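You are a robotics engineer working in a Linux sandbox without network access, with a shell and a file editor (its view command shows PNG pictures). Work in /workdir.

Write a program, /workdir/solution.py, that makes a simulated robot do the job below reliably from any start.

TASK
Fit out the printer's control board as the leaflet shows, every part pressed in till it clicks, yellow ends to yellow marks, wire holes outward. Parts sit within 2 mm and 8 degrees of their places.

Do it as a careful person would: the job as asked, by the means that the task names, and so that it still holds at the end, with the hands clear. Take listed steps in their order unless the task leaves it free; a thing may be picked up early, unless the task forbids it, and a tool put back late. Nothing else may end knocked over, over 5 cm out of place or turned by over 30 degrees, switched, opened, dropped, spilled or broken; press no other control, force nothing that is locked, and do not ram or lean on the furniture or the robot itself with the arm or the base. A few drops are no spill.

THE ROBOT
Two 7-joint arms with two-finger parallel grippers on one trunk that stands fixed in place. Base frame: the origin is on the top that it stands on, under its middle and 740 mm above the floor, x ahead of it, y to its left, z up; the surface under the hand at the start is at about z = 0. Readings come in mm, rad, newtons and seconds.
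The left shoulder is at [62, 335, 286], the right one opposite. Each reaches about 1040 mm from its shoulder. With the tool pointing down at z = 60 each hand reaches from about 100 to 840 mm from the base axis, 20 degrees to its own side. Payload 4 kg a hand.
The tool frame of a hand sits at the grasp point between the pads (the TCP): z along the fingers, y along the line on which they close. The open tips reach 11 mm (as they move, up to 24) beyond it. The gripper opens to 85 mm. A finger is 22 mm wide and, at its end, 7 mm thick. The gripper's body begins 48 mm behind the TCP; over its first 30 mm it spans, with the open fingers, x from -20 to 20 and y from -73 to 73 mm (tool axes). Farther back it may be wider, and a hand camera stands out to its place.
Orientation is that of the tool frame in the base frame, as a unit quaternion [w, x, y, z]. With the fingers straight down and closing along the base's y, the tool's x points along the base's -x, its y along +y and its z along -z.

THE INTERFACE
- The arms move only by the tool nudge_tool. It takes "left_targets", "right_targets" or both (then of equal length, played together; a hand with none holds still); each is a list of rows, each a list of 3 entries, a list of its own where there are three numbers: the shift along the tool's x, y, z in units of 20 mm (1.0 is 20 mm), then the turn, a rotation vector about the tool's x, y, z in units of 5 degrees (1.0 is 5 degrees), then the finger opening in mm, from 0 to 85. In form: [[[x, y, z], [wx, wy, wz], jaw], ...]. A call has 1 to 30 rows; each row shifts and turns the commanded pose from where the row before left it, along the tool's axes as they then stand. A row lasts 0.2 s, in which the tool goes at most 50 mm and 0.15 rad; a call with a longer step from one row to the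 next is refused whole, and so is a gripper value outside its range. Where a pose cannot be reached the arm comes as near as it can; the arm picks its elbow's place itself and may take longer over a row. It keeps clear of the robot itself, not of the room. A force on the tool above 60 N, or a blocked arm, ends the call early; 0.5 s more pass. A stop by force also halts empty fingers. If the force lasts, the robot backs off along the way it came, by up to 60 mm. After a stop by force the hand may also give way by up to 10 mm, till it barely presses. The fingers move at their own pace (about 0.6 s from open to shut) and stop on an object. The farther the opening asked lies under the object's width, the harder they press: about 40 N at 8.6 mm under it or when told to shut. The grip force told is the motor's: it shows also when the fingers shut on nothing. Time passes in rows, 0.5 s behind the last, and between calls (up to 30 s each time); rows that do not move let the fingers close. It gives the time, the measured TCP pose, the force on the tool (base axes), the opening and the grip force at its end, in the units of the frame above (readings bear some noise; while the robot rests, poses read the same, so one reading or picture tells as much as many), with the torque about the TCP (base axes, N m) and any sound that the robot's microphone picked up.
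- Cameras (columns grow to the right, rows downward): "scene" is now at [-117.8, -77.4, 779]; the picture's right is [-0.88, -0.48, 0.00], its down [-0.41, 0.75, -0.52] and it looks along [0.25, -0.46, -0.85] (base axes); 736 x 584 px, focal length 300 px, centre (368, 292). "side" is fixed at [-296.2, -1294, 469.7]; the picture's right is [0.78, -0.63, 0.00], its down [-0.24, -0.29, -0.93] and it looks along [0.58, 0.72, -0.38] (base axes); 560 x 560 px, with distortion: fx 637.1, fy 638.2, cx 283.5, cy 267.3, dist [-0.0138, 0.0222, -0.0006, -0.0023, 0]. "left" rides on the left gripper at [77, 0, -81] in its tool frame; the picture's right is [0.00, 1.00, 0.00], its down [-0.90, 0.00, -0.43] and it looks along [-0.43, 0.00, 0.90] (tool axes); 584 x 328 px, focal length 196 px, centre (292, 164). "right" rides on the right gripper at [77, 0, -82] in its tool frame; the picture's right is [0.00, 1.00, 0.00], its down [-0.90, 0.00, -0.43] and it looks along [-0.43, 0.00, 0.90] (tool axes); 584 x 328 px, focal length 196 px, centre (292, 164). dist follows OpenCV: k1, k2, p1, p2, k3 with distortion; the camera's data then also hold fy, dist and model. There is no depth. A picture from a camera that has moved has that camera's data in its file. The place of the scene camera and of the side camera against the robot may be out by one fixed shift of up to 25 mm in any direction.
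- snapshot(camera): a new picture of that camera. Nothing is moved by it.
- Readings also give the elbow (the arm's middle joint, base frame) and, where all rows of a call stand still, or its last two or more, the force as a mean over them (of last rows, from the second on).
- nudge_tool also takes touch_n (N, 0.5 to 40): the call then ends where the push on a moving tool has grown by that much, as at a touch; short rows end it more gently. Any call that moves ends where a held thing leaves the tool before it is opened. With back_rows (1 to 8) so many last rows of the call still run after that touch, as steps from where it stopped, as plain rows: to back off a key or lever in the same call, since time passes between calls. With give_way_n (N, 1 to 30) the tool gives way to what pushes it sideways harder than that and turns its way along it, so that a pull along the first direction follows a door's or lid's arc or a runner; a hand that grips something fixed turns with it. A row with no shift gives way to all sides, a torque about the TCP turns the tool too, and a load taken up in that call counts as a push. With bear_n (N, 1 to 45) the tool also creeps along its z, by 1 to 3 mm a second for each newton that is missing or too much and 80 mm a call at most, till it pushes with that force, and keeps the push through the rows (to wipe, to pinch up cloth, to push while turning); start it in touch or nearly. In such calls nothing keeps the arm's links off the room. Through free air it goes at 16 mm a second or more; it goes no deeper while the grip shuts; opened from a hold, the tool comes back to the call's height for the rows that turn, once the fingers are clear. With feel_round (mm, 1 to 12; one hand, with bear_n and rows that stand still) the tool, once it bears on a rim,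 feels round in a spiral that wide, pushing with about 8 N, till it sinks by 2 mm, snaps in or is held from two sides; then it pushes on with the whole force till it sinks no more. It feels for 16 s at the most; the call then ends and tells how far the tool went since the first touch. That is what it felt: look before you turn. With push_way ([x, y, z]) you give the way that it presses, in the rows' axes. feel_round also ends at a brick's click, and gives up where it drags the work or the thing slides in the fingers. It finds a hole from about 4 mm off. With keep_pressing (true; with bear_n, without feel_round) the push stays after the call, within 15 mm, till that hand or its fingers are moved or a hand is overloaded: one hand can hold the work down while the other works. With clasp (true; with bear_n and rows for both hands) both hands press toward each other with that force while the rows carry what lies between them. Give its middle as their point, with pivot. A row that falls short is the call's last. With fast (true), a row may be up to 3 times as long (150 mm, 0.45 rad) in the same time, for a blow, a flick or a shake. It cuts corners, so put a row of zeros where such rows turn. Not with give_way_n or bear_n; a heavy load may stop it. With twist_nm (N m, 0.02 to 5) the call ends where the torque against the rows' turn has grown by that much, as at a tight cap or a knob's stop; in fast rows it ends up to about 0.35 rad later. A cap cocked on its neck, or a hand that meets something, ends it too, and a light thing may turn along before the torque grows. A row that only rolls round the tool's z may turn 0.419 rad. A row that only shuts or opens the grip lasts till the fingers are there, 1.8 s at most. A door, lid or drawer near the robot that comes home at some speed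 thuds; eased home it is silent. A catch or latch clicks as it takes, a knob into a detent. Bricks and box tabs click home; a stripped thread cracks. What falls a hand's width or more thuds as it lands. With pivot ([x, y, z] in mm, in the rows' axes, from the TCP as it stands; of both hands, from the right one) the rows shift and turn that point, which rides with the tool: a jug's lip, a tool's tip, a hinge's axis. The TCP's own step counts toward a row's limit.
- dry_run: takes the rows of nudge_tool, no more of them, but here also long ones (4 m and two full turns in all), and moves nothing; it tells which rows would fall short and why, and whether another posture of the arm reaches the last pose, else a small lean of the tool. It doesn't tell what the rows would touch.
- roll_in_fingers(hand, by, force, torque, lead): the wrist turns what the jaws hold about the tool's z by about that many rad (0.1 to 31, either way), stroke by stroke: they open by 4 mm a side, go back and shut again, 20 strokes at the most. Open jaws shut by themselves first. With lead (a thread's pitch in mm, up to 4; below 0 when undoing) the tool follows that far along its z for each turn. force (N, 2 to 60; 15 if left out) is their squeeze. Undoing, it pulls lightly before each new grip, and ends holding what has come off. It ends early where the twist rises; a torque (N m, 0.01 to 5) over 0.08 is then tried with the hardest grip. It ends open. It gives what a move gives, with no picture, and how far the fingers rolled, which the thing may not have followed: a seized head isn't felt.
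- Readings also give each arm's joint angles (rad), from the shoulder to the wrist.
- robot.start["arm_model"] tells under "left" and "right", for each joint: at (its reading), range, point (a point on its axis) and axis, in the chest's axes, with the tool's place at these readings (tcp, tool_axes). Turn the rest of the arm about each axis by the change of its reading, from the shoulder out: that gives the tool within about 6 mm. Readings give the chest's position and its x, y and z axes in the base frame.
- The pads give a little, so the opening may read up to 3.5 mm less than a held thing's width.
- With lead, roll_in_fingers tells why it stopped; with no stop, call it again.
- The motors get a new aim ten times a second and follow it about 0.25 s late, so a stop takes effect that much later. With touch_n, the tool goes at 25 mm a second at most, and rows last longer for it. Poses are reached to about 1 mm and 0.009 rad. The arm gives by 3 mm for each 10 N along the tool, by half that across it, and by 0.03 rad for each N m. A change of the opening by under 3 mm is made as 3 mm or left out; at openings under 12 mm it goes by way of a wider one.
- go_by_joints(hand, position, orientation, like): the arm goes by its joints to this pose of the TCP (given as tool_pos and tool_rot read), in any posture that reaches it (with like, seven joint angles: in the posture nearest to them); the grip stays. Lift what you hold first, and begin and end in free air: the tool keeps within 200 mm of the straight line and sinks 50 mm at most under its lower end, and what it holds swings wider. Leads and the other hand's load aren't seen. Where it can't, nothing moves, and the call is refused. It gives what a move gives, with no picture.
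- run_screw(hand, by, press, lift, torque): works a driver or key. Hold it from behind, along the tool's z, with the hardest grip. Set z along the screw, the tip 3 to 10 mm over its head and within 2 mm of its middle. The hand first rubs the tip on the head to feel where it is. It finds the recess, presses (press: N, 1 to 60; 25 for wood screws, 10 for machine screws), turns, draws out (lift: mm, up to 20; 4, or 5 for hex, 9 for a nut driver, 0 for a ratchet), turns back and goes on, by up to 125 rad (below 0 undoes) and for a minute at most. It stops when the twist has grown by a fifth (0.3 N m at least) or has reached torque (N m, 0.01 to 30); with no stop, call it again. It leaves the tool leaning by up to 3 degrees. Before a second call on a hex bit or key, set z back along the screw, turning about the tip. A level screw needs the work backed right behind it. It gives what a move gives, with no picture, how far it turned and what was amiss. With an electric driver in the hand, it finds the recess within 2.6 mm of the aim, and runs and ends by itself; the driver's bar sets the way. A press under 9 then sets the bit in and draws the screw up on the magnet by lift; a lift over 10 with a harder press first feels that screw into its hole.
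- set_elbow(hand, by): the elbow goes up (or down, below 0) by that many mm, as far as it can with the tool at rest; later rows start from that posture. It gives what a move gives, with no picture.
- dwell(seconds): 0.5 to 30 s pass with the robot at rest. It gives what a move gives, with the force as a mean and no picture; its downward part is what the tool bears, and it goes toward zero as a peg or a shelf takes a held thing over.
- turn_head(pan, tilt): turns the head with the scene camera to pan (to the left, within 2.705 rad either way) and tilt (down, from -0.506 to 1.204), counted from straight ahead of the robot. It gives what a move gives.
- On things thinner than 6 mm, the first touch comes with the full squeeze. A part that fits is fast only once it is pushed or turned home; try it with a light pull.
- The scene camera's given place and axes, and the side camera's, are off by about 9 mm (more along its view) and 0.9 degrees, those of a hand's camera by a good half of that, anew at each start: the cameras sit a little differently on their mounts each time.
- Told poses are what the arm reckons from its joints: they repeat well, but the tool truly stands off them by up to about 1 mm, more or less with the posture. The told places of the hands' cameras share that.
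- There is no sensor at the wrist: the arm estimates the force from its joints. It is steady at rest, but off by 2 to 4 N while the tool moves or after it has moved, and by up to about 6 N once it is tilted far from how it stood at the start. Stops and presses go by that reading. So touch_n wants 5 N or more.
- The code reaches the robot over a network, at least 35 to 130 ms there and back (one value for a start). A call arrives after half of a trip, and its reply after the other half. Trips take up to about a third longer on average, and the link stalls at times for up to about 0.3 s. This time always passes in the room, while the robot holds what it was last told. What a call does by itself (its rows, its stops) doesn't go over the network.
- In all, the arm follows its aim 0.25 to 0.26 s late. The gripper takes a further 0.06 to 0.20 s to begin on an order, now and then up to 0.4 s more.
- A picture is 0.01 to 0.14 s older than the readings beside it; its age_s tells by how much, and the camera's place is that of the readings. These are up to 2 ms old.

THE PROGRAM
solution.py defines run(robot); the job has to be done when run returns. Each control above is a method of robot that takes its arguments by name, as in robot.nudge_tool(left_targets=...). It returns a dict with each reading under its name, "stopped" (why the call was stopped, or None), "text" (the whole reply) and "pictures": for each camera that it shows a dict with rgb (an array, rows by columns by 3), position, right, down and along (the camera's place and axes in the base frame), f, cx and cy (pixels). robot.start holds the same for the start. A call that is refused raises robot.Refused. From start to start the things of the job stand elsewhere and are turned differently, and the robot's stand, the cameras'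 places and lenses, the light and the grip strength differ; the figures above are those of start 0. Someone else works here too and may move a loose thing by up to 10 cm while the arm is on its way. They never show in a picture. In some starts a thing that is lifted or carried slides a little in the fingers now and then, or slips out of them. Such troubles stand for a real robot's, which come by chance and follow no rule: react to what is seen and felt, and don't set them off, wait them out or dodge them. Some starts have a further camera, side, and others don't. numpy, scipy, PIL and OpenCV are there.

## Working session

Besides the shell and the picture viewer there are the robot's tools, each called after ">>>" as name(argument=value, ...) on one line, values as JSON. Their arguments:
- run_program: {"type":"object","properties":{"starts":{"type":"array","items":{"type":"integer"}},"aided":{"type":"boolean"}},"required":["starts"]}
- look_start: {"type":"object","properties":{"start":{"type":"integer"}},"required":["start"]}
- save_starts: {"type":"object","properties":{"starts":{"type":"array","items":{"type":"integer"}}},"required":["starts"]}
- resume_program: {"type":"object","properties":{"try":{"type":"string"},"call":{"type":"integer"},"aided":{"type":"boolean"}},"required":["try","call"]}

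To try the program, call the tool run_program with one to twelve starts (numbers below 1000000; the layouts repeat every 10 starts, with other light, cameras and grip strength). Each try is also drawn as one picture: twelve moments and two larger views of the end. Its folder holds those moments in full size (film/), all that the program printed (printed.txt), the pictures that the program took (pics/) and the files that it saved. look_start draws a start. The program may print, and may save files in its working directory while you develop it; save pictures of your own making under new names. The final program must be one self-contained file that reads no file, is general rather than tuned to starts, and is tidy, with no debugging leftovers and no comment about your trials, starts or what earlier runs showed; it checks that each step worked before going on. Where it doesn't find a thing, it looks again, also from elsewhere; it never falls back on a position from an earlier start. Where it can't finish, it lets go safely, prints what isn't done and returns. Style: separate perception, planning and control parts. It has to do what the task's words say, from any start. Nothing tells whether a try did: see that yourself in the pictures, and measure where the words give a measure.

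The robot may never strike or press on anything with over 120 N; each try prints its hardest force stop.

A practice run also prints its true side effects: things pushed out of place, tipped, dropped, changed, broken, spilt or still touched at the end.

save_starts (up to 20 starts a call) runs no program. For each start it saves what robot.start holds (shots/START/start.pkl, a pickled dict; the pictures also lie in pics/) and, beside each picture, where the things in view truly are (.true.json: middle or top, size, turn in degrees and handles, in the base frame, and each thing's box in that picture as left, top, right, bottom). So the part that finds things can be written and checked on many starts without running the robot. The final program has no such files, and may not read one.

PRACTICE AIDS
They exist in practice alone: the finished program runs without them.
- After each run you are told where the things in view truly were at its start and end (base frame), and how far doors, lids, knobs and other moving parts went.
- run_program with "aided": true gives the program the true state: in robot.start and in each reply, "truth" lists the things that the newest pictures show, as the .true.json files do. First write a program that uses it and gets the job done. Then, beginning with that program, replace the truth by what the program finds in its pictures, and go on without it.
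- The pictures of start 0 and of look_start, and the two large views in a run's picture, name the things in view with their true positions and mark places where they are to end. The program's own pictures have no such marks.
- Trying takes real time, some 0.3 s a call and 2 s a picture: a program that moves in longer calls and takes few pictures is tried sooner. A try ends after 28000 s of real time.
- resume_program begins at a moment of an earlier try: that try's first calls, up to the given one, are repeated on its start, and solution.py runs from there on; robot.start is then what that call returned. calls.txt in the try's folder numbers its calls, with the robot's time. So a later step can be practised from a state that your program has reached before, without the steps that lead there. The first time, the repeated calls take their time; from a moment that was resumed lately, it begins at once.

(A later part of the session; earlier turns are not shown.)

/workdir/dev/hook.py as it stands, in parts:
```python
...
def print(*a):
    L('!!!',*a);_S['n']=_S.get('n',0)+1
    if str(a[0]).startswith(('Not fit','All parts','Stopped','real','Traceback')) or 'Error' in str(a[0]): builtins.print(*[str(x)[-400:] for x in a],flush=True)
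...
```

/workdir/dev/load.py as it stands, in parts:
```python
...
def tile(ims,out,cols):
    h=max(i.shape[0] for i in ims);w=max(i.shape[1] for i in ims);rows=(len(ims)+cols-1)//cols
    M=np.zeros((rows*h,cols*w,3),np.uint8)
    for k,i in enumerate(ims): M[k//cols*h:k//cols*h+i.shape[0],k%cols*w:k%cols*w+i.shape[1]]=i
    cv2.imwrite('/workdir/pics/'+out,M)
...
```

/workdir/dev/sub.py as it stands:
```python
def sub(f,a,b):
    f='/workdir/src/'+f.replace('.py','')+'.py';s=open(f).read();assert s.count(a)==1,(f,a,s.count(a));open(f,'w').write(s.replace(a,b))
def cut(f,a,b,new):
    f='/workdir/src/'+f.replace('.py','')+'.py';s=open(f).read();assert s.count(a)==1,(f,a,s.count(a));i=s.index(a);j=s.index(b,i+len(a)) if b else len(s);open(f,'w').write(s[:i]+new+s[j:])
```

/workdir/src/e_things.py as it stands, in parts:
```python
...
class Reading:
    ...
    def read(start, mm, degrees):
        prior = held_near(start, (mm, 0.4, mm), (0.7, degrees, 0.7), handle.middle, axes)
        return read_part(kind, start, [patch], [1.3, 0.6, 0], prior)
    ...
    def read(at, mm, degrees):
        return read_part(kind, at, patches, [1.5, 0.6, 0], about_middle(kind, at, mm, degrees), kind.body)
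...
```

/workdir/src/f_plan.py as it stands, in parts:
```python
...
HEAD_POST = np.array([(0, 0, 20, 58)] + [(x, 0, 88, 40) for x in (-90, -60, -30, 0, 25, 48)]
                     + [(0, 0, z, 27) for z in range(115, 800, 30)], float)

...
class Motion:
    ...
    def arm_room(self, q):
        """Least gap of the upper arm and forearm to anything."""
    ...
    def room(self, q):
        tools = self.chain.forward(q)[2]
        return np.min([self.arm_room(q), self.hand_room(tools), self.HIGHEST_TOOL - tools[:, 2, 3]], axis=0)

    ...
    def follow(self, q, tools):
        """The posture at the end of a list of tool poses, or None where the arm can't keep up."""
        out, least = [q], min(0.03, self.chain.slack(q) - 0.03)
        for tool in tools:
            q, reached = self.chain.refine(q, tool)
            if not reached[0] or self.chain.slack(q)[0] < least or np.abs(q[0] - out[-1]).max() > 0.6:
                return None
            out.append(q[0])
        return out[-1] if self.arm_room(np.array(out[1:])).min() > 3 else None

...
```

View /workdir/pics/m.png

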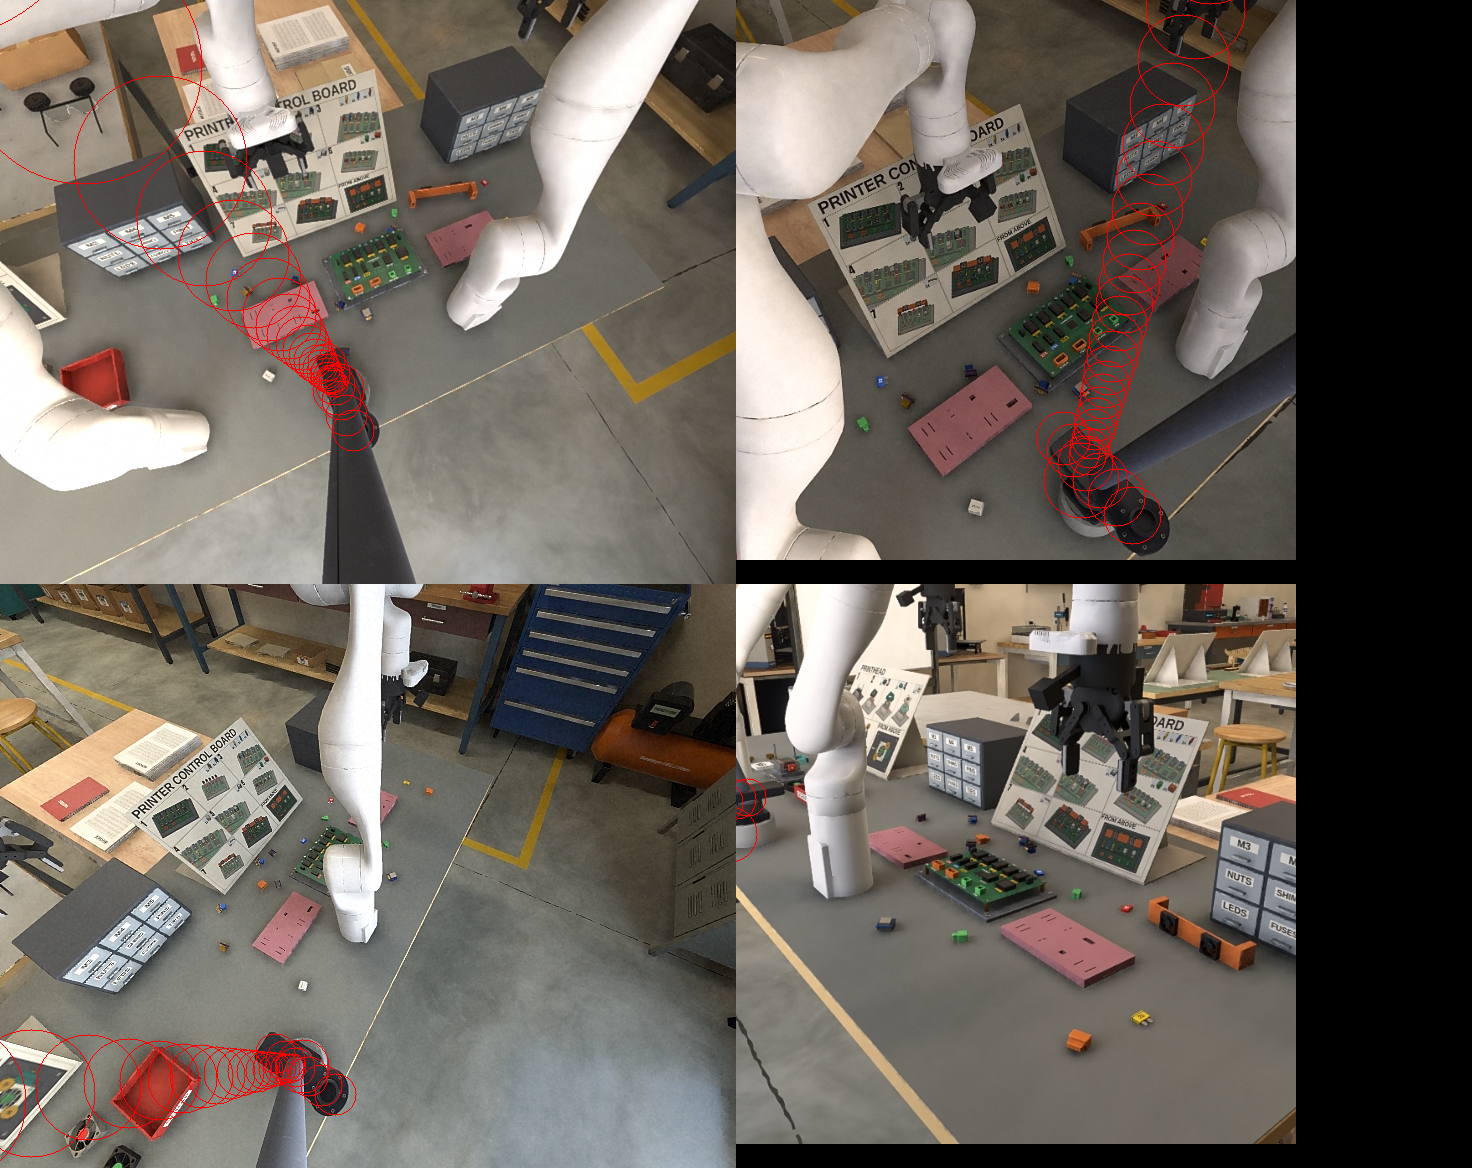

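```bash
cd /workdir; cat > /tmp/a.py <<'E'
from load import *
import pickle
ims=[]
A=[]
for s in range(20):
  S=pickle.load(open(f'/workdir/shots/{s}/start.pkl','rb'));p=S['pictures']['scene'];print(s,p['position'],S['head pan, tilt'],S['chest position'],S['arm_model']['right']['point'][0])
HP=np.array([(0, 0, 20, 58)] + [(x, 0, 88, 40) for x in (-90, -60, -30, 0, 25, 48)]
                     + [(-0.25*(z-100), 0, z, 27) for z in range(115, 740, 30)], float)
for s in ['4','0','7','12']:
  S=pickle.load(open(f'/workdir/shots/{s}/start.pkl','rb'))
  for cam in S['pictures']:
    p=S['pictures'][cam]
    if cam not in('scene','side'): continue
    im=p['rgb'][...,::-1].copy()
    R=np.c_[p['right'],p['down'],p['along']]
    for b in HP:
        c=(b[:3]-np.array(p['position']))@R
        if c[2]>30:
            f=p['f'] if 'f' in p else p['fx']
            cv2.circle(im,(int(p['cx']+f*c[0]/c[2]),int(p['cy']+f*c[1]/c[2])),int(f*b[3]/c[2]),(0,0,255),1)
    ims.append(cv2.resize(im,None,fx=.7,fy=.7))
tile(ims,'m.png',3)
E
dev/py /tmp/a.py
```

```text
0 [-117.8  -77.4  779. ] [-1.072, 1.019] [0.1, 0.1, 285.7] [60.0, -330.0, -128.3]
1 [-98.1 -62.1 778.6] [-0.787, 1.025] [-0.1, -0.0, 285.9] [60.0, -330.0, -128.3]
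2 [-86.6 -32.2 772.2] [-0.414, 1.101] [-0.1, 0.1, 285.8] [60.0, -330.0, -128.3]
3 [-94.4 -30.8 766.6] [-0.438, 1.175] [0.0, 0.0, 285.8] [60.0, -330.0, -128.3]
4 [-94.9 -28.5 765.7] [-0.412, 1.187] [0.0, 0.0, 285.8] [60.0, -330.0, -128.3]
5 [-129.7  -72.8  771.2] [-1.176, 1.114] [0.1, 0.0, 285.8] [60.0, -330.0, -128.3]
6 [-103.3  -80.2  789.3] [-0.955, 0.909] [-0.1, 0.1, 285.7] [60.0, -330.0, -128.3]
7 [-100.8  -45.5  768.1] [-0.654, 1.154] [-0.1, 0.1, 285.9] [60.0, -330.0, -128.3]
8 [-91.7 -42.6 772.4] [-0.557, 1.098] [0.1, -0.0, 285.8] [60.0, -330.0, -128.3]
9 [-82.4 -29.6 774.5] [-0.363, 1.072] [-0.0, 0.1, 285.7] [60.0, -330.0, -128.3]
10 [-90.2 -61.6 783.7] [-0.723, 0.969] [-0.3, 0.1, 285.7] [60.0, -330.0, -128.3]
11 [-109.7  -77.4  782.9] [-0.995, 0.977] [0.0, -0.0, 285.7] [60.0, -330.0, -128.3]
12 [-97.2 -32.5 765.4] [-0.478, 1.19] [-0.1, -0.0, 285.7] [60.0, -330.0, -128.3]
13 [-90.6 -27.4 768.1] [-0.375, 1.154] [0.0, 0.0, 285.8] [60.0, -330.0, -128.3]
14 [-93.5 -20.4 764.8] [-0.297, 1.201] [-0.1, -0.0, 285.8] [60.0, -330.0, -128.3]
15 [-116.8  -71.7  775.1] [-1.028, 1.065] [0.1, -0.0, 285.8] [60.0, -330.0, -128.3]
16 [-108.   -92.5  799.3] [-1.059, 0.812] [-0.1, -0.1, 285.7] [60.0, -330.0, -128.3]
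17 [-96.3 -38.2 767.9] [-0.541, 1.157] [-0.3, -0.1, 285.7] [60.0, -330.0, -128.3]
18 [-80.8 -13.2 772.2] [-0.164, 1.1] [0.1, 0.0, 285.9] [60.0, -330.0, -128.3]
19 [-93.8 -21.6 764.8] [-0.314, 1.201] [0.1, 0.0, 285.9] [60.0, -330.0, -128.3]
```

View /workdir/pics/m.png

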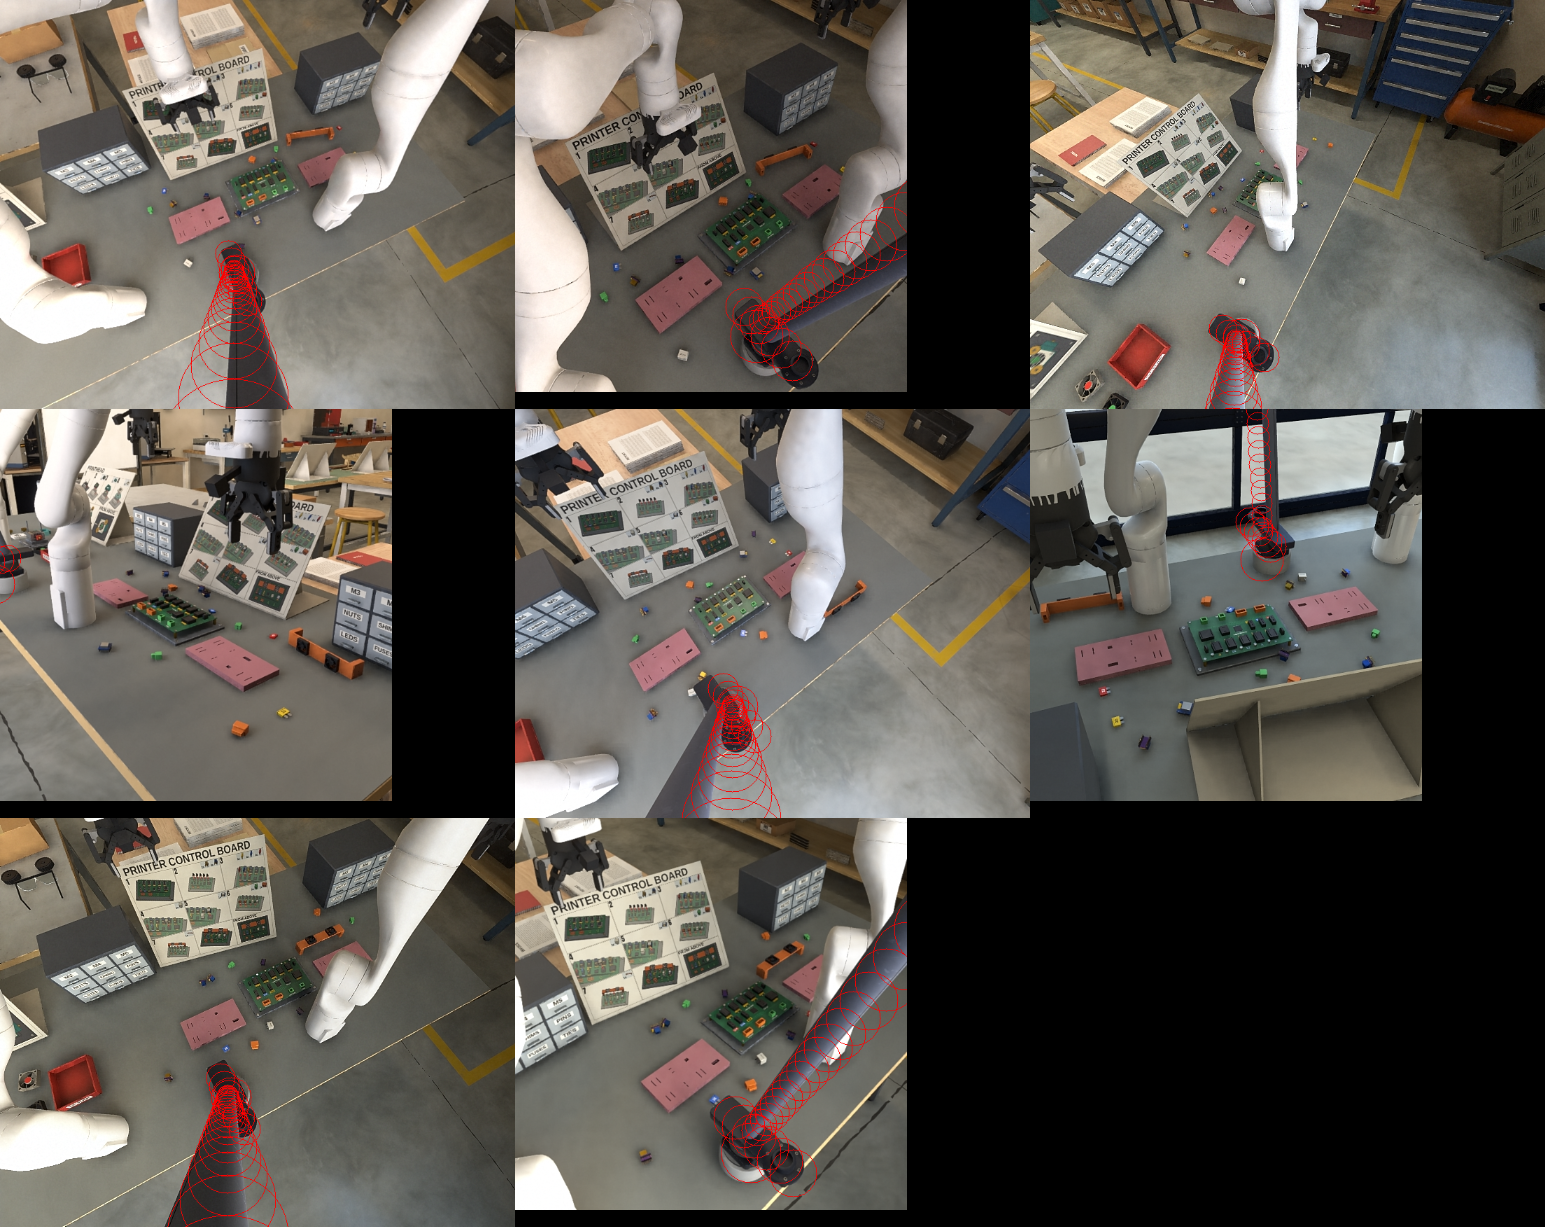

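```bash
cd /workdir; cat > /tmp/e.py <<'E'
exec(open('/workdir/dev/sub.py').read())
sub('f_plan',"""                     + [(0, 0, z, 27) for z in range(115, 800, 30)], float)""","""                     + [(25 - z / 4, 0, z, 27) for z in range(115, 700, 30)] + [(-160, 0, 780, 115)], float)""")
sub('f_plan',"""        return out[-1] if self.arm_room(np.array(out[1:])).min() > 3 else None""","""        room = self.arm_room(np.array(out))
        return out[-1] if room.min() > min(3, room[0] - 8) else None""")
E
python3 /tmp/e.py; grep -n "MOVE\|!!!\|LOST" runs/021_start29/log.txt | cut -c1-170 | sed -n '12,70p'
```

```text
413: MOVE d049_plan Z1 stepper driver [  44.  -547.     7.3] right h0 tilt 64>36 cost 3.1 [2.4 4. ] SEAT 0.1s pad [-4.2  0.  26.5]
473: MOVE d054_plan Y stepper driver [335.4 -83.2   7.2] right h2 tilt 0>0 cost 8.0 [3.8 3.8] [ 381.3 -408.8] 2.6s pad [-7.4 -0.  19.5]
495: MOVE d059_plan Y stepper driver [ 380.3 -403.6    7.3] right h0 tilt 64>36 cost 3.2 [2.4 4. ] SEAT 0.1s pad [-4.2  0.  26.5]
545: MOVE none d064_plan stepper driver [ 62.4 -26.4   7.2] 2.0s
546: MOVE none d065_plan stepper driver [ 62.4 -26.4   7.2] 1.9s
547: MOVE rough d066_shift stepper driver [ 62.4 -26.4   7.2] right tilt 50 w 27.6 cost 6.2 [ 120.3 -214.5] 9.8s TRUE stepper driver d[-0.4  0.4 -0.2] yaw-135.0 tilt100
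573: MOVE d068_plan X stepper driver [ 114.5 -213.9    7.2] right h0 tilt 52>48 cost 5.8 [4.  3.1] SEAT 1.1s pad [-4.2  0.  27.7]
599:!!! X: the right hand lost its part
630: MOVE d074_plan X stepper driver [ 331.1 -317.7    7.3] right h2 tilt 8>8 cost 11.9 [3.8 3.8] [360.3 -46.5] 2.6s pad [-0.2  0.  20.7]
654: MOVE d079_plan X stepper driver [355.7 -44.    7.3] right h0 tilt 60>40 cost 7.4 [3.3 4. ] [356. -44.] 1.8s pad [-4.6 -0.  26.9]
678: MOVE d084_plan X stepper driver [356.1 -43.6  11. ] right h1 tilt 0>0 cost 0.6 [4. 4.] SEAT 0.6s pad [ 0.2  0.  21.3]
756: MOVE d094_plan 20A 20 A fuse [  43.5 -252.1    2.3] right h0 tilt 55>32 cost 7.2 [1.6 1.9] SEAT 1.1s pad [-7.4  0.  26. ]
803: MOVE d098_plan 15A 15 A fuse [346.6  13.6   2. ] right h0 tilt 1>1 cost 9.7 [2.3 2.3] [356.  -47.2] 1.2s pad [ 0.2  0.  23.6]
825: MOVE d103_plan 15A 15 A fuse [356.1 -44.    2.3] right h0 tilt 55>32 cost 5.0 [1.6 1.9] SEAT 0.4s pad [-7.4  0.  26. ]
883: MOVE d108_plan 10A 10 A fuse [ 251.1 -604.1    2.2] left h0 tilt 59>28 cost 6.6 [2.  3.4] SEAT 0.8s pad [-9.   0.  24.4]
1015: MOVE d118_plan RELAY relay [141.1 207.1   7.6] right h0 tilt 22>68 cost 3.2 [2.8 2.2] SEAT 0.2s pad [-4.6 -0.  24.4]
1067: MOVE d123_plan RADIO radio module [ 243.4 -350.8   15.8] left h2 tilt 4>4 cost 7.1 [2.3 4. ] [ 116. -164.] 2.1s pad [ 0.2  0.  23.3]
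1090:!!! RADIO: the left hand lost its part
1107:  LOST [ 154.4 -190.7    9. ]
1112:  LOST [ 148.6 -258.5    9. ]
1113:  LOST [ 217.  -314.9    9. ]
1126:  LOST [ 213.5 -281.     9. ]
1127:  LOST [ 214.3 -330.4    9. ]
1138:  LOST [ 153.6 -325.6    9. ]
1148:  LOST [ 153.7 -247.8    9. ]
1151:  LOST [ 134.7 -107.2    9. ]
1165:  LOST [ -83.6 -136.5    9. ]
1168:  LOST [ 177.6 -269.6    9. ]
1170:  LOST [ 146.  -172.3    9. ]
1171:  LOST [ 135.3 -214.6    9. ]
1172:  LOST [ 134.7 -107.2    9. ]
1173:  LOST [ 132.7 -146.5    9. ]
1174:  LOST [ 112.8 -198.4    9. ]
1175:  LOST [ 177.6 -269.6    9. ]
1176: MOVE rough d132_shift radio module [ 176.  -205.6   36.1] left tilt 0 w 28.1 cost 4.4 [ 117.4 -186.8] 7.1s TRUE radio module d[ -3.  -10.4  20.9] yaw123.0 tilt17
1185:!!! RADIO: the left hand found no way to [ 175. -207.   90.]
1186: MOVE d134_plan RADIO radio module [ 176.  -205.6   36.1] left h2 tilt 33>32 cost 8.1 [2.3 2.6] [ 116. -116.] 1.6s pad [ 0.2  0.  22.9]
1189:!!! RADIO: the left hand found no way to [ 150. -191.   86.]
1223: MOVE rough d167_shift radio module [ 176.  -205.6   36.1] right tilt 30 w 23.5 cost 3.9 [ 117.8 -164.2] 7.7s TRUE radio module d[ -3.  -10.4  20.9] yaw123.0 tilt17
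1229:!!! RADIO: the right hand found no way to [ 193. -197.   86.]
1230: MOVE d172_plan RADIO radio module [ 176.  -205.6   36.1] left h2 tilt 30>36 cost 7.9 [2.3 2.2] [ 116. -188.] 1.5s pad [-0.6  0.  22.9]
1234:!!! RADIO: the left hand found no way to [ 151. -194.   87.]
1235: MOVE d174_plan RADIO radio module [ 176.  -205.6   36.1] right h3 tilt 56>24 cost 7.4 [2.7 2.6] [356. -44.] 1.4s pad [ 7.   0.  18.5]
1240:!!! RADIO: the right hand found no way to [ 160. -166.   68.]
1261:  LOST [ 158.4 -227.9    9. ]
1264:  LOST [ 180.2 -332.     9. ]
1281:  LOST [ 169.6 -332.7    9. ]
1282:  LOST [ 148.  -222.3    9. ]
1283:  LOST [ 191.4 -328.6    9. ]
1284: MOVE d182_plan FAN narrow terminal block [ 358.  -184.6    5.9] right h0 tilt 2>2 cost 7.1 [4. 4.] [ 379.2 -137.1] 2.2s pad [-0.2 -0.  22.1]
1328: MOVE d187_plan FAN narrow terminal block [ 379.6 -140.1    5.8] right h0 tilt 22>68 cost 3.1 [2.2 4. ] SEAT 0.1s pad [ 2.6  0.  22.9]
1376:!!! FAN: the narrow terminal block did not click in
1423: MOVE d213_plan FAN narrow terminal block [ 379.6 -140.1    5.9] right h0 tilt 22>68 cost 4.6 [2.2 4. ] SEAT 0.3s pad [ 2.2  0.  22.9]
1476:!!! FAN: the narrow terminal block did not click in
1499: MOVE rough d220_shift narrow terminal block [ 379.4 -140.4    5.8] right tilt 0 w 13.6 cost 1.9 [ 377.9 -185.9] 8.0s TRUE narrow terminal block d[-0.4 -0.6  0.2] ya
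1521:  LOST [ 269.6 -355.3    9. ]
1530: MOVE d222_plan FAN narrow terminal block [ 381.  -188.1    5.8] right h0 tilt 2>2 cost 10.2 [3.8 4. ] [ 380. -185.] 0.9s pad [-0.2 -0.  22.1]
1538:!!! FAN: the narrow terminal block no longer lies as it was seen
1542:  LOST [ 381.  -188.1    9. ]
```

```bash
cd /workdir; W=200 dev/lg 21.29 1060 1100; cat src/g_moves.py
```

```text
 BOARD 163 [-0.2 0.5 0.1 0. -0.1 -0.] 1.3s
 BOARD 164 [-0.2 0.2 -0.1 0. -0.1 -0.] 0.5s
 SEAT d122_seat relay [163, 164] expl 0.87 [(0.5, 1.7, 0.96), (1.0, 1.2, 0.97)] 0.5s TRUE plug-in relay d[-0.1 0.3 0.4] yaw-90.0 tilt0
 MOVE d123_plan RADIO radio module [243.4 -350.8 15.8] left h2 tilt 4>4 cost 7.1 [2.3 4.] [116. -164.] 2.1s pad [0.2 0. 23.3]
 #816 1783 go r [469.6 -526.8 311.2] F [-1.4 1.1 0.4] g 85.2 _g<swing
 #817 1790 go r [170.5 -740.2 380.4] F [-1.1 0.8 0.6] g 85.2 _g<swing
 #820 1794 go l [495.3 654.2 440.2] F [0.4 0. -1.2] g 38.0 _g<swing
 #821 1797 go l [698.8 308.7 513.7] F [1.1 1.4 0.7] g 38.0 _g<swing
 #822 1799 go l [634.3 -79.5 395.2] F [2.6 1.3 1.2] g 38.0 _g<swing
 #823 1802 go l [335.3 -365.5 259.4] F [2.4 0.2 0.3] g 38.0 _g<swing
 #824 1803 go l [243.1 -346.4 115.9] F [1.2 0.4 -0.4] g 38.0 _g<swing
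 #825 1804 nu1 l [244.6 -348.3 78.5] F [1.9 -0.1 3.4] g 38.0 _reach
 #826 1805 nu1 l [242.7 -345.9 70.7] F [1.7 0.5 1.1] g 38.0 _reach
 #827 1806 nu1 l [243.3 -346.2 75.] F [1.9 0.3 0.7] g 38.0 _reach
 view 165 _confirm<_take
 CONF d124_conf 165 [0.2 0.2 -0.] 0.2deg expl 0.84 TRUE radio module d[-0.6 0.6 0.2] yaw89.0 tilt0
 #829 1808 nu7 l [243.5 -348.2 38.6] F [1.5 -0.5 1.7] g 38.0 t11 feel_along<_get_round
 view 166 _confirm<_take
 CONF d125_conf 166 [-0. -0.1 -0.] 0.9deg expl 0.81 TRUE radio module d[-0.5 0.7 0.2] yaw89.0 tilt0
 #831 1810 nu3 l [243.8 -348.6 38.2] F [1.4 0.3 0.9] g 38.0 t10 _take
 #832 1812 nu3 l [243.6 -348.6 38.3] F [1.2 0.1 0.9] g 26.0 grip<_take
 #833 1813 nu5 l [243.6 -348.2 84.2] F [0.2 0.4 -1.1] g 26.0 _lift<_take
 #835 1819 nu23 l [142.1 -211.5 74.5] F [1.6 -2. -0.1] g 16.0 STOP: the held thing left the tool; the commanded pose is now the measured one {'stopped in row 19 (left hand)': 'the held thing left the 
 #836 1821 nu3 l [141.9 -211.6 74.4] F [1.4 -2.3 -0.2] g 0.0 grip<_carry
!!! RADIO: the left hand lost its part
 NOWAY d126_way 0.3s
 NOWAY d127_way 0.3s
 NOWAY d128_way 0.3s
 #837 1828 go r [272.8 -582.2 262.6] F [-0.5 1.8 0.5] g 85.2 _g<swing
 #838 1834 go r [252.6 -394.5 208.8] F [-1.3 0.1 -0.2] g 85.2 _g<swing
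 #839 1838 go r [311.6 -212.3 144.3] F [-2. 1.1 -0.3] g 85.2 _g<swing
 #843 1842 go r [215. -339.5 105.3] F [-1.6 1.4 0.8] g 85.2 _g<swing


# ======================================================================================
# Planning: moves that take a part from where it lies to its seat
# ======================================================================================

PICK_OPENING, NARROW_OPENING, RELEASE_OPENING = 6.0, 2.5, 2.5
EXTRA_MOVE = 3.0
YAWS = np.array([turn(EZ, a) for a in range(0, 360, 15)])


@dataclass(eq=False)
class Part:
    """A part on the bench. Till it is read from near by it has no kind: it is the blob seen from `distance`.

    It is `checked` once it has been looked at for its own sake where it is now, and `sure` if that left no doubt.
    """
    pose: np.ndarray = None
    size: np.ndarray = None
    likeness: dict = None
    distance: float = np.inf
    kind: Kind = None
    seat: Seat = None
    checked: bool = False
    sure: bool = False
    failures: list = field(default_factory=list)

    def take(self, blob):
        self.pose, self.size, self.kind, self.distance = blob.pose, blob.size, None, blob.distance
        self.likeness = {kind: blob.likeness(kind) for kind in KINDS}
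        return self

    def forget(self):
        """Keeps only that something lies here."""
        if self.kind:
            (x, y), size, angle = cv2.minAreaRect(self.hull[:, :2].astype(np.float32))
            z = 9 if self.centre[2] < BOARD_HEIGHT else self.centre[2]
            self.pose, self.size = shift(x, y, z) @ turn(EZ, angle + 90 * (size[0] > size[1])), np.sort(size)
            self.likeness = {kind: float(kind is self.kind) for kind in KINDS}
        self.kind, self.seat, self.distance, self.checked, self.sure = None, None, np.inf, False, False

    @property
    def name(self):
        return self.kind.name if self.kind else 'unread part'

    @property
    def hull(self):
        if self.kind:
            return apply(self.pose, self.kind.hull)
        return apply(self.pose, np.where(CORNER_BITS, np.r_[self.size / 2, 3], np.r_[-self.size / 2, -9]))

    @property
    def bulk(self):
        """Points spread through the part's body; of an unread part through its lowest layer."""
        low, high = self.kind.body.outline[[0, -1]] if self.kind else (np.r_[-self.size / 2.5, -9], np.r_[self.size / 2.5, -3])
        return apply(self.pose, low + (high - low) * np.array(list(itertools.product(np.arange(0.1, 1, 0.2), repeat=3))))

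    @property
    def centre(self):
        return apply(self.pose, self.kind.middle) if self.kind else self.pose[:3, 3]

    @property
    def long(self):
        return self.kind is BRIDGE if self.kind else self.size[1] > LONGEST_SMALL_PART

    def fills_place_of(self, other):
        """Whether another entry can only be this part once more."""
        if self.long and other.long:
            return np.linalg.norm(self.centre - other.centre) < 90
        return not other.long and self.solids().clearance(np.r_[other.centre, 0] - [(0, 0, 0, 0), (0, 0, 5, 0)]).min() < 0

    def solids(self):
        if self.kind is None:
            half = self.size / 2 + 3
            return Solids.block((*-half, -9), (*half, 31 if self.long else 15), self.pose)
        if self.seat or self.long:
            return Solids.of(self.kind.body, self.pose)
        return Solids.block(self.kind.shape.outline[0] - 0.7, self.kind.shape.outline[-1] + 0.7, self.pose)


@dataclass
class Bench:
    """All that is known of the bench: tall furniture, the board, the holders, the parts and bare spots."""
    furniture: Solids
    board: np.ndarray = None
    holders: list = field(default_factory=list)
    parts: list = field(default_factory=list)
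    spots: np.ndarray = None

    def loose(self):
        return [part for part in self.parts if not part.seat]

    def seated(self):
        return [part for part in self.parts if part.seat]

    def is_filled(self, seat):
        return any(part.seat is seat for part in self.parts)

    def clutter(self, without=None):
        groups = [part.solids() for part in self.parts if part is not without] + [Solids.of(HOLDER, at) for at in self.holders]
        if self.board is not None:
            groups += [Solids.of(PLATE, self.board), Solids.of(BOARD, self.board)]
        return Solids(item for solids in groups for item in solids.items)

    def board_shape(self, without=None):
        return board_with(tuple(part.seat for part in self.seated() if part is not without))

    def backdrops(self, kind):
        """Grounds to show a held part against, as (points, what to keep off): the pink holders for a pale part, else bare top."""
        top = np.c_[self.spots, np.zeros(len(self.spots))], self.clutter() + self.furniture
        if not kind.pale or not self.holders:
            return [top]
        points = np.vstack([apply(at, [(0, y, HOLDER.high[0, 2]) for y in (-30, 0, 30)]) for at in self.holders])
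        return [(points, replace(self, holders=[]).clutter()), top]

    def beside_board(self, point, distance):
        return bool(Solids.of(PLATE, self.board).clearance(np.r_[point[:2], 2, 0], 999)[()] < distance)

    def scenery(self, part):
        """What has to be drawn behind a part that lies on the board or close to it."""
        return [(PLATE, self.board), (self.board_shape(part), self.board)] * self.beside_board(part.centre, 30)


@dataclass
class Move:
    """One pick and place: the part goes from `start` to `end`, into the seat if one is given."""
    hand: str
    grasp: Grasp
    start: np.ndarray
    end: np.ndarray
    cost: float
    seat: Seat = None
    opening: float = PICK_OPENING
    rough: bool = False


def bench_top(at):
    """The top near a pose. The finger tips may come closer to it than to other things."""
    return Solids.block((-160, -160, -30), (160, 160, -1.1), shift(at[0, 3], at[1, 3], 0))


def hover_over(tools):
    return shift(0, 0, 4) @ tools @ shift(0, 0, -32)


def way_up(part, clutter):
    """Shifts, one after the other, that lift a lying part without catching it under something."""
    points = np.vstack([part.hull, part.solids().corners().reshape(-1, 3)]) if part.long else part.hull
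    near = clutter.near(part.centre, np.linalg.norm(points - part.centre, axis=1).max() + 45)

    def depth(aside):
        way = np.vstack([np.linspace((0, 0, 0), aside, 12), aside + np.arange(1, 35)[:, None] * EZ])
        return np.maximum(0.6 - near.clearance(np.c_[points, np.zeros(len(points))] + np.c_[way, np.zeros(len(way))][:, None]).min(1), 0).sum()
    sides = [np.zeros(3)] + [turn(EZ, a)[:3, 0] * mm + (0, 0, 1.5) for mm in (5, 10, 16) for a in range(0, 360, 45)]
    aside = min(sides, key=lambda side: depth(side) + 0.3 * np.linalg.norm(side))
    return [aside] * bool(aside.any()) + [45 * EZ]


def has_room(tool, gap, clutter, margin=0.0):
    """Whether the hand fits at a pose, and on its way back from there."""
    tools = np.array([blend(tool, hover_over(tool), share) for share in (0, 0.2, 0.4)])
    return bool(clutter.clearance(placed(hand_balls(gap), tools)).min() > margin)


def release_opening(tool, width, clutter):
    """How far each finger may open in a seat."""
    return next((opening for opening in (6.0, 5.0, 4.0) if has_room(tool, width + 2 * opening, clutter, 1.8)), RELEASE_OPENING)


def body_balls(gap):
    balls = hand_balls(gap)
    return balls[balls[:, 3] > 0]


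def clears_top(tool, gap):
    balls = placed(body_balls(gap), tool)
    return (balls[:, 2] - balls[:, 3]).min() > 3


def both_ways(found):
    return [grasp for one in found for grasp in (one, one.flipped())]


@functools.lru_cache(maxsize=None)
def turnovers(kind, first, second):
    """Grasps that take a part from one of its rests to another, on the open bench."""
    rests = kind.steady_rests[first], kind.steady_rests[second]
    found = grasps(kind, [(rest, bench_top(rest), PICK_OPENING) for rest in rests])
    return [g for g in both_ways(found) if all(clears_top(rest @ g.tool, g.handle.width + 12) for rest in rests)]


class Planner:
    """Judges holds on one part, and spots for it."""

    def __init__(self, bench, motions, hand_costs, part):
        self.bench, self.motions, self.hand_costs = bench, motions, hand_costs
        self.part, self.kind, self.clutter = part, part.kind, bench.clutter(without=part)
        self.posts = np.vstack([HEAD_POST] + [motion.chain.column for motion in motions.values()])

    def strain(self, hand, tools, gap, least=7.0):
        """For tool poses, a cost that grows as the hand gets cramped; infinite where it doesn't fit."""
        motion, out = self.motions[hand], np.full(len(tools), np.inf)
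        slack = np.minimum(motion.chain.wrist_slack(tools), motion.chain.wrist_slack(hover_over(tools)))
        keep = np.flatnonzero(slack > 0)
        if len(keep):
            body = body_balls(gap)
            balls = np.concatenate([placed(body, tools[keep]), placed(body[body[:, 3] > 10], hover_over(tools[keep]))], 1)
            low = np.minimum(self.clutter.clearance(balls, 12).min(1), (balls[..., 2] - balls[..., 3]).min(1))
            tall = np.minimum(self.bench.furniture.clearance(balls).min(1), ball_gaps(balls, motion.other))
            tall = np.minimum(tall, ball_gaps(balls, motion.chain.column))
            cost = sum(np.maximum(1 - room / ample, 0) ** 2 for room, ample in ((low, 8), (tall, 35), (slack[keep], 30)))
            out[keep] = np.where((low > 1.5) & (tall > least), 2 * cost, np.inf)
        return out

    def effort(self, hand, tool):
        """A cost for the arm's posture at a grasp and over it; infinite where it has none."""
        there = self.motions[hand].awkwardness(tool)
        return there if np.isinf(there) else (there + self.motions[hand].awkwardness(hover_over(tool))) / 3

    def _own_cost(self, hand, grasp):
        """A grasp's cost, raised where one like it has failed on this part."""
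        like = [move for move in self.part.failures if move and move.hand == hand and apart(move.grasp.tool, grasp.tool)[1] < 14]
        return grasp.cost + self.hand_costs[hand] + 1.5 * len(like)

    def _spots(self):
        """Bare points with room round them, from the board outward."""
        spots = np.c_[self.bench.spots, np.zeros((len(self.bench.spots), 2))]
        room = (self.clutter + self.bench.furniture).clearance(spots + (0, 0, 8, 0), 150)
        spots = spots[(room > (30 if self.part.long else 40)) & (ball_gaps(spots[:, None], self.posts) > 55), :3]
        return spots[np.argsort(np.linalg.norm(spots - self.bench.board[:3, 3], axis=1))]

    def _places(self, hand, grasp, rest, balls):
        """Poses on the open bench at which a hand can let go of the part, and their costs. `rest` is one over the origin."""
        spots = self._spots[self.motions[hand].chain.in_range(self._spots)]
        if not len(spots):
            return np.zeros((0, 4, 4)), np.zeros(0)
        poses = np.concatenate([shift(spot) @ YAWS @ rest for spot in spots[np.unique(np.geomspace(1, len(spots), 36).astype(int) - 1)]])
        balls = placed(balls, poses)
        room = np.minimum((self.clutter + self.bench.furniture).clearance(balls).min(1), ball_gaps(balls, self.posts) - 10)
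        cost = np.where(room > 14, np.linalg.norm(poses[:, :2, 3] - self.bench.board[:2, 3], axis=1) / 500, np.inf)
        cost += self.strain(hand, poses @ grasp.tool, grasp.handle.width + 2 * PICK_OPENING)
        return poses[np.isfinite(cost)], cost[np.isfinite(cost)]


class ShiftPlanner(Planner):
    """Finds a rough hold on a small part that offers no clean grasp, or is hard to read, and an open spot to take it to."""

    HOLDS = np.array(list(itertools.product(range(-70, 71, 10), (-12, 0, 12), (-10, -5, 0, 5, 10), (1.5, 4, 8))))
    TOOLS = np.array([tool_pointing(0, lean) @ turn(EX, roll) @ shift(across, 0, deep) for lean, roll, across, deep in HOLDS])
    COSTS = (HOLDS[:, 0] / 50) ** 2 + np.abs(HOLDS[:, 1]) / 8 + np.abs(HOLDS[:, 2]) / 20

    def _holds(self, opening, least):
        """Rated (cost, hand, grasp) with the fingers round the part, closing in any level direction."""
        part, rated, bulk = self.part, [], self.part.bulk
        middle = bulk.mean(0)
        near = self.clutter.near(middle, 120)
        for yaw in YAWS:
            extent = (part.hull - middle) @ yaw[:3, 1]
            width = np.ptp(extent)
            tools = shift(middle) @ yaw @ shift(0, extent.min() + width / 2, 0) @ self.TOOLS @ shift(0, 0, -tip_reach(0.7 * width))
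            tips = np.vstack([finger_balls(0.7 * width), finger_balls(width + 2 * opening)])
            tools[:, 2, 3] += np.maximum(0.8 - placed(tips, tools)[..., 2].min(1), 0)
            between = (bulk - tools[:, None, :3, 3]) @ tools[:, :3, :3]
            covered = ((np.abs(between[..., 0]) < PAD_WIDTH / 2) & (between[..., 2] < tip_reach(0.7 * width))).mean(1)
            costs = np.where(covered > 0.13, self.COSTS + width / 10 + 4 * (1 - covered) ** 2, np.inf)
            keep = np.flatnonzero(np.isfinite(costs))
            if len(keep):
                balls = np.concatenate([placed(finger_balls(gap), tools[keep]) for gap in (width + 2 * opening, 0.85 * width)]
                                       + [placed(finger_balls(width + 2 * opening), hover_over(tools[keep]) @ shift(0, 0, 20))], 1)
                costs[keep] += margin_cost(near.clearance(balls, 4).min(1))
            for hand in HANDS:
                total = costs.copy()
                total[np.isfinite(costs)] += self.strain(hand, tools[np.isfinite(costs)], width + 2 * opening, least)
                found = [Grasp(Handle(1, (0, 0, 0), (0, width, 0)), inverse(part.pose) @ tools[i], total[i])
                         for i in np.argsort(total)[:16:3] if np.isfinite(total[i])]
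                rated += [(self._own_cost(hand, grasp), hand, grasp) for grasp in found]
        return sorted(rated, key=lambda hold: hold[0])

    def next_move(self):
        part, best = self.part, None
        rest = shift(-part.centre[0], -part.centre[1], -part.hull[:, 2].min()) @ part.pose
        for opening, least in ((PICK_OPENING, 7), (NARROW_OPENING, 7), (NARROW_OPENING, 1)):
            for cost, hand, grasp in self._holds(opening, least):
                if best and cost > best.cost - 1.5:
                    break
                cost += self.effort(hand, part.pose @ grasp.tool)
                if np.isinf(cost):
                    continue
                lifted = shift(0, 0, max(0, 1 - placed(finger_balls(0.7 * grasp.handle.width), rest @ grasp.tool)[:, 2].min())) @ rest
                poses, costs = self._places(hand, grasp, lifted, np.array([(*apply(inverse(part.pose), part.centre), 18)]))
                for i in np.argsort(costs)[:6]:
                    total = cost + costs[i] + self.effort(hand, poses[i] @ grasp.tool)
                    if total < (best.cost if best else np.inf):
                        best = Move(hand, grasp, part.pose, poses[i], total, None, opening, True)
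            if best:
                break
        return best


class MovePlanner(Planner):
    """Finds the next move of a part that has been read: into its seat, or to a spot where it can be taken better."""

    def __init__(self, bench, motions, hand_costs, part, seat):
        super().__init__(bench, motions, hand_costs, part)
        self.seat, self.goals = seat, [bench.board @ seat.pose @ turn(EZ, a) for a in (0, 180)[:1 + self.kind.reversible]]

    def _rate(self, hand, found, at, opening):
        tools = np.array([at @ grasp.tool for grasp in found]).reshape(-1, 4, 4)
        widths = np.array([grasp.handle.width for grasp in found])
        costs = np.zeros(len(found))
        for width in set(widths):
            costs[widths == width] = self.strain(hand, tools[widths == width], width + 2 * opening)
        return costs

    def _options(self, found, ends, hands=HANDS, count=5):
        """The best few (cost, hand, grasp) that fit at all the ends (pose, opening)."""
        rated = []
        for hand in hands:
            costs = np.array([self._own_cost(hand, grasp) for grasp in found]) + sum(self._rate(hand, found, *end) for end in ends)
            rated += [(cost, hand, grasp) for cost, grasp in zip(costs, found) if np.isfinite(cost)]
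        rated.sort(key=lambda option: option[0])
        best = []
        for cost, hand, grasp in rated:
            if len(best) == count and cost > best[-1][0] - 0.3:
                break
            cost += sum(self.effort(hand, at @ grasp.tool) for at, _ in ends)
            if np.isfinite(cost):
                best = sorted(best + [(cost, hand, grasp)], key=lambda option: option[0])[:count]
        return best

    def _here(self, opening):
        return self.part.pose, self.clutter + bench_top(self.part.pose), opening

    def _direct(self, opening):
        moves = []
        for goal in self.goals:
            found = both_ways(grasps(self.kind, [self._here(opening), (goal, self.clutter, RELEASE_OPENING)], seating=True))
            for cost, hand, grasp in self._options(found, [(self.part.pose, opening), (goal, RELEASE_OPENING)], count=1):
                moves.append(Move(hand, grasp, self.part.pose, goal, cost, self.seat, opening))
        return min(moves, key=lambda move: move.cost, default=None)

    def _onward(self):
        """For each steady rest the best ways on from it: (cost to the end, hand, grasp)."""
        rests = self.kind.steady_rests
        ways = [[] for _ in rests]
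        for rest, out in zip(rests, ways):
            for goal in self.goals:
                found = grasps(self.kind, [(rest, bench_top(rest), PICK_OPENING), (goal, self.clutter, RELEASE_OPENING)], seating=True)
                found = [g for g in both_ways(found) if clears_top(rest @ g.tool, g.handle.width + 12)]
                for hand in HANDS:
                    out += self._options(found, [(goal, RELEASE_OPENING)], [hand], 3)
        finish = [min(out, key=lambda way: way[0], default=None) for out in ways]
        for first, second in itertools.product(range(len(rests)), repeat=2):
            if finish[second]:
                cost, hand, _ = finish[second]
                ways[first] += [(cost + EXTRA_MOVE + g.cost, hand, g) for g in turnovers(self.kind, first, second)[:3]]
        return [sorted(out, key=lambda way: way[0])[:7] for out in ways]

    def _set_down(self, hand, grasp, rest, ways):
        """The best (cost, pose) for laying the part down so that one of the ways on can follow."""
        poses, cost = self._places(hand, grasp, rest, self.kind.balls())
        if not len(poses):
            return None
        best = None
        for onward, next_hand, next_grasp in ways:
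            if best and onward + cost.min() > best[0] - 0.2:
                break
            total = cost + onward + sum(self.strain(next_hand, turned @ next_grasp.tool, next_grasp.handle.width + 12) / 2
                                        for turned in (poses @ shift(-3, -3, 0), poses @ shift(3, 3, 0)))
            for i in np.argsort(total)[:10]:
                least = best[0] - 0.1 if best else np.inf
                if total[i] < least:
                    total[i] += self.effort(hand, poses[i] @ grasp.tool) + self.effort(next_hand, poses[i] @ next_grasp.tool)
                if total[i] < least:
                    best = total[i], poses[i]
        return best

    def _staged(self, opening, to_beat):
        firsts, best = [], None
        for rest, ways in zip(self.kind.steady_rests, self._onward):
            if ways and EXTRA_MOVE + ways[0][0] < to_beat:
                found = both_ways(grasps(self.kind, [self._here(opening), (rest, bench_top(rest), PICK_OPENING)]))
                found = [g for g in found if clears_top(rest @ g.tool, g.handle.width + 12)]
                for hand in HANDS:
                    firsts += [(EXTRA_MOVE + cost, hand, grasp, rest, ways)
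                               for cost, _, grasp in self._options(found, [(self.part.pose, opening)], [hand], 2)]
        for cost, hand, grasp, rest, ways in sorted(firsts, key=lambda first: first[0] + first[4][0][0]):
            if cost + ways[0][0] > (best.cost - 0.6 if best else to_beat):
                break
            place = self._set_down(hand, grasp, rest, ways)
            if place and cost + place[0] < (best.cost if best else to_beat):
                best = Move(hand, grasp, self.part.pose, place[1], cost + place[0], None, opening)
        return best

    def move_aside(self):
        """A move that takes the part out of another's way."""
        return self._staged(PICK_OPENING, np.inf) or self._staged(NARROW_OPENING, np.inf)

    def next_move(self):
        """A part that doesn't lie flat on the bench is laid down there first, where its pose can be read finely."""
        flat = resting(self.kind, self.part.pose, [0.0, HOLDER.high[0, 2]], 2) is not None
        for opening in (PICK_OPENING, NARROW_OPENING):
            direct = self._direct(opening)
            if direct and not flat:
                direct.cost += 2 * EXTRA_MOVE
            if direct and direct.cost < EXTRA_MOVE + 1:
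                return direct
            move = self._staged(opening, direct.cost if direct else np.inf) or direct
            if move:
                return move
        return None
```

```bash
cd /workdir; cat dev/vi.py; python3 dev/vi.py 21.29 165,166,167,168,169,170 2 1.3
```

```text
# vi.py run[.start] idx,idx,... cols scale [x0 y0 x1 y1]
from load import *
import sys
run,idx,cols,sc=sys.argv[1:5];c=list(map(int,sys.argv[5:9]));ims=[]
for i in idx.split(','):
    v=getview(rundir(run),int(i));im=pic(v)
    if c: im=im[c[1]:c[3],c[0]:c[2]]
    im=cv2.resize(im,None,fx=float(sc),fy=float(sc),interpolation=cv2.INTER_CUBIC);cv2.putText(im,f'{i} {v.tag[:14]}',(3,14),0,.45,(0,255,255),1);ims.append(im)
tile(ims,'m.png',int(cols))
```

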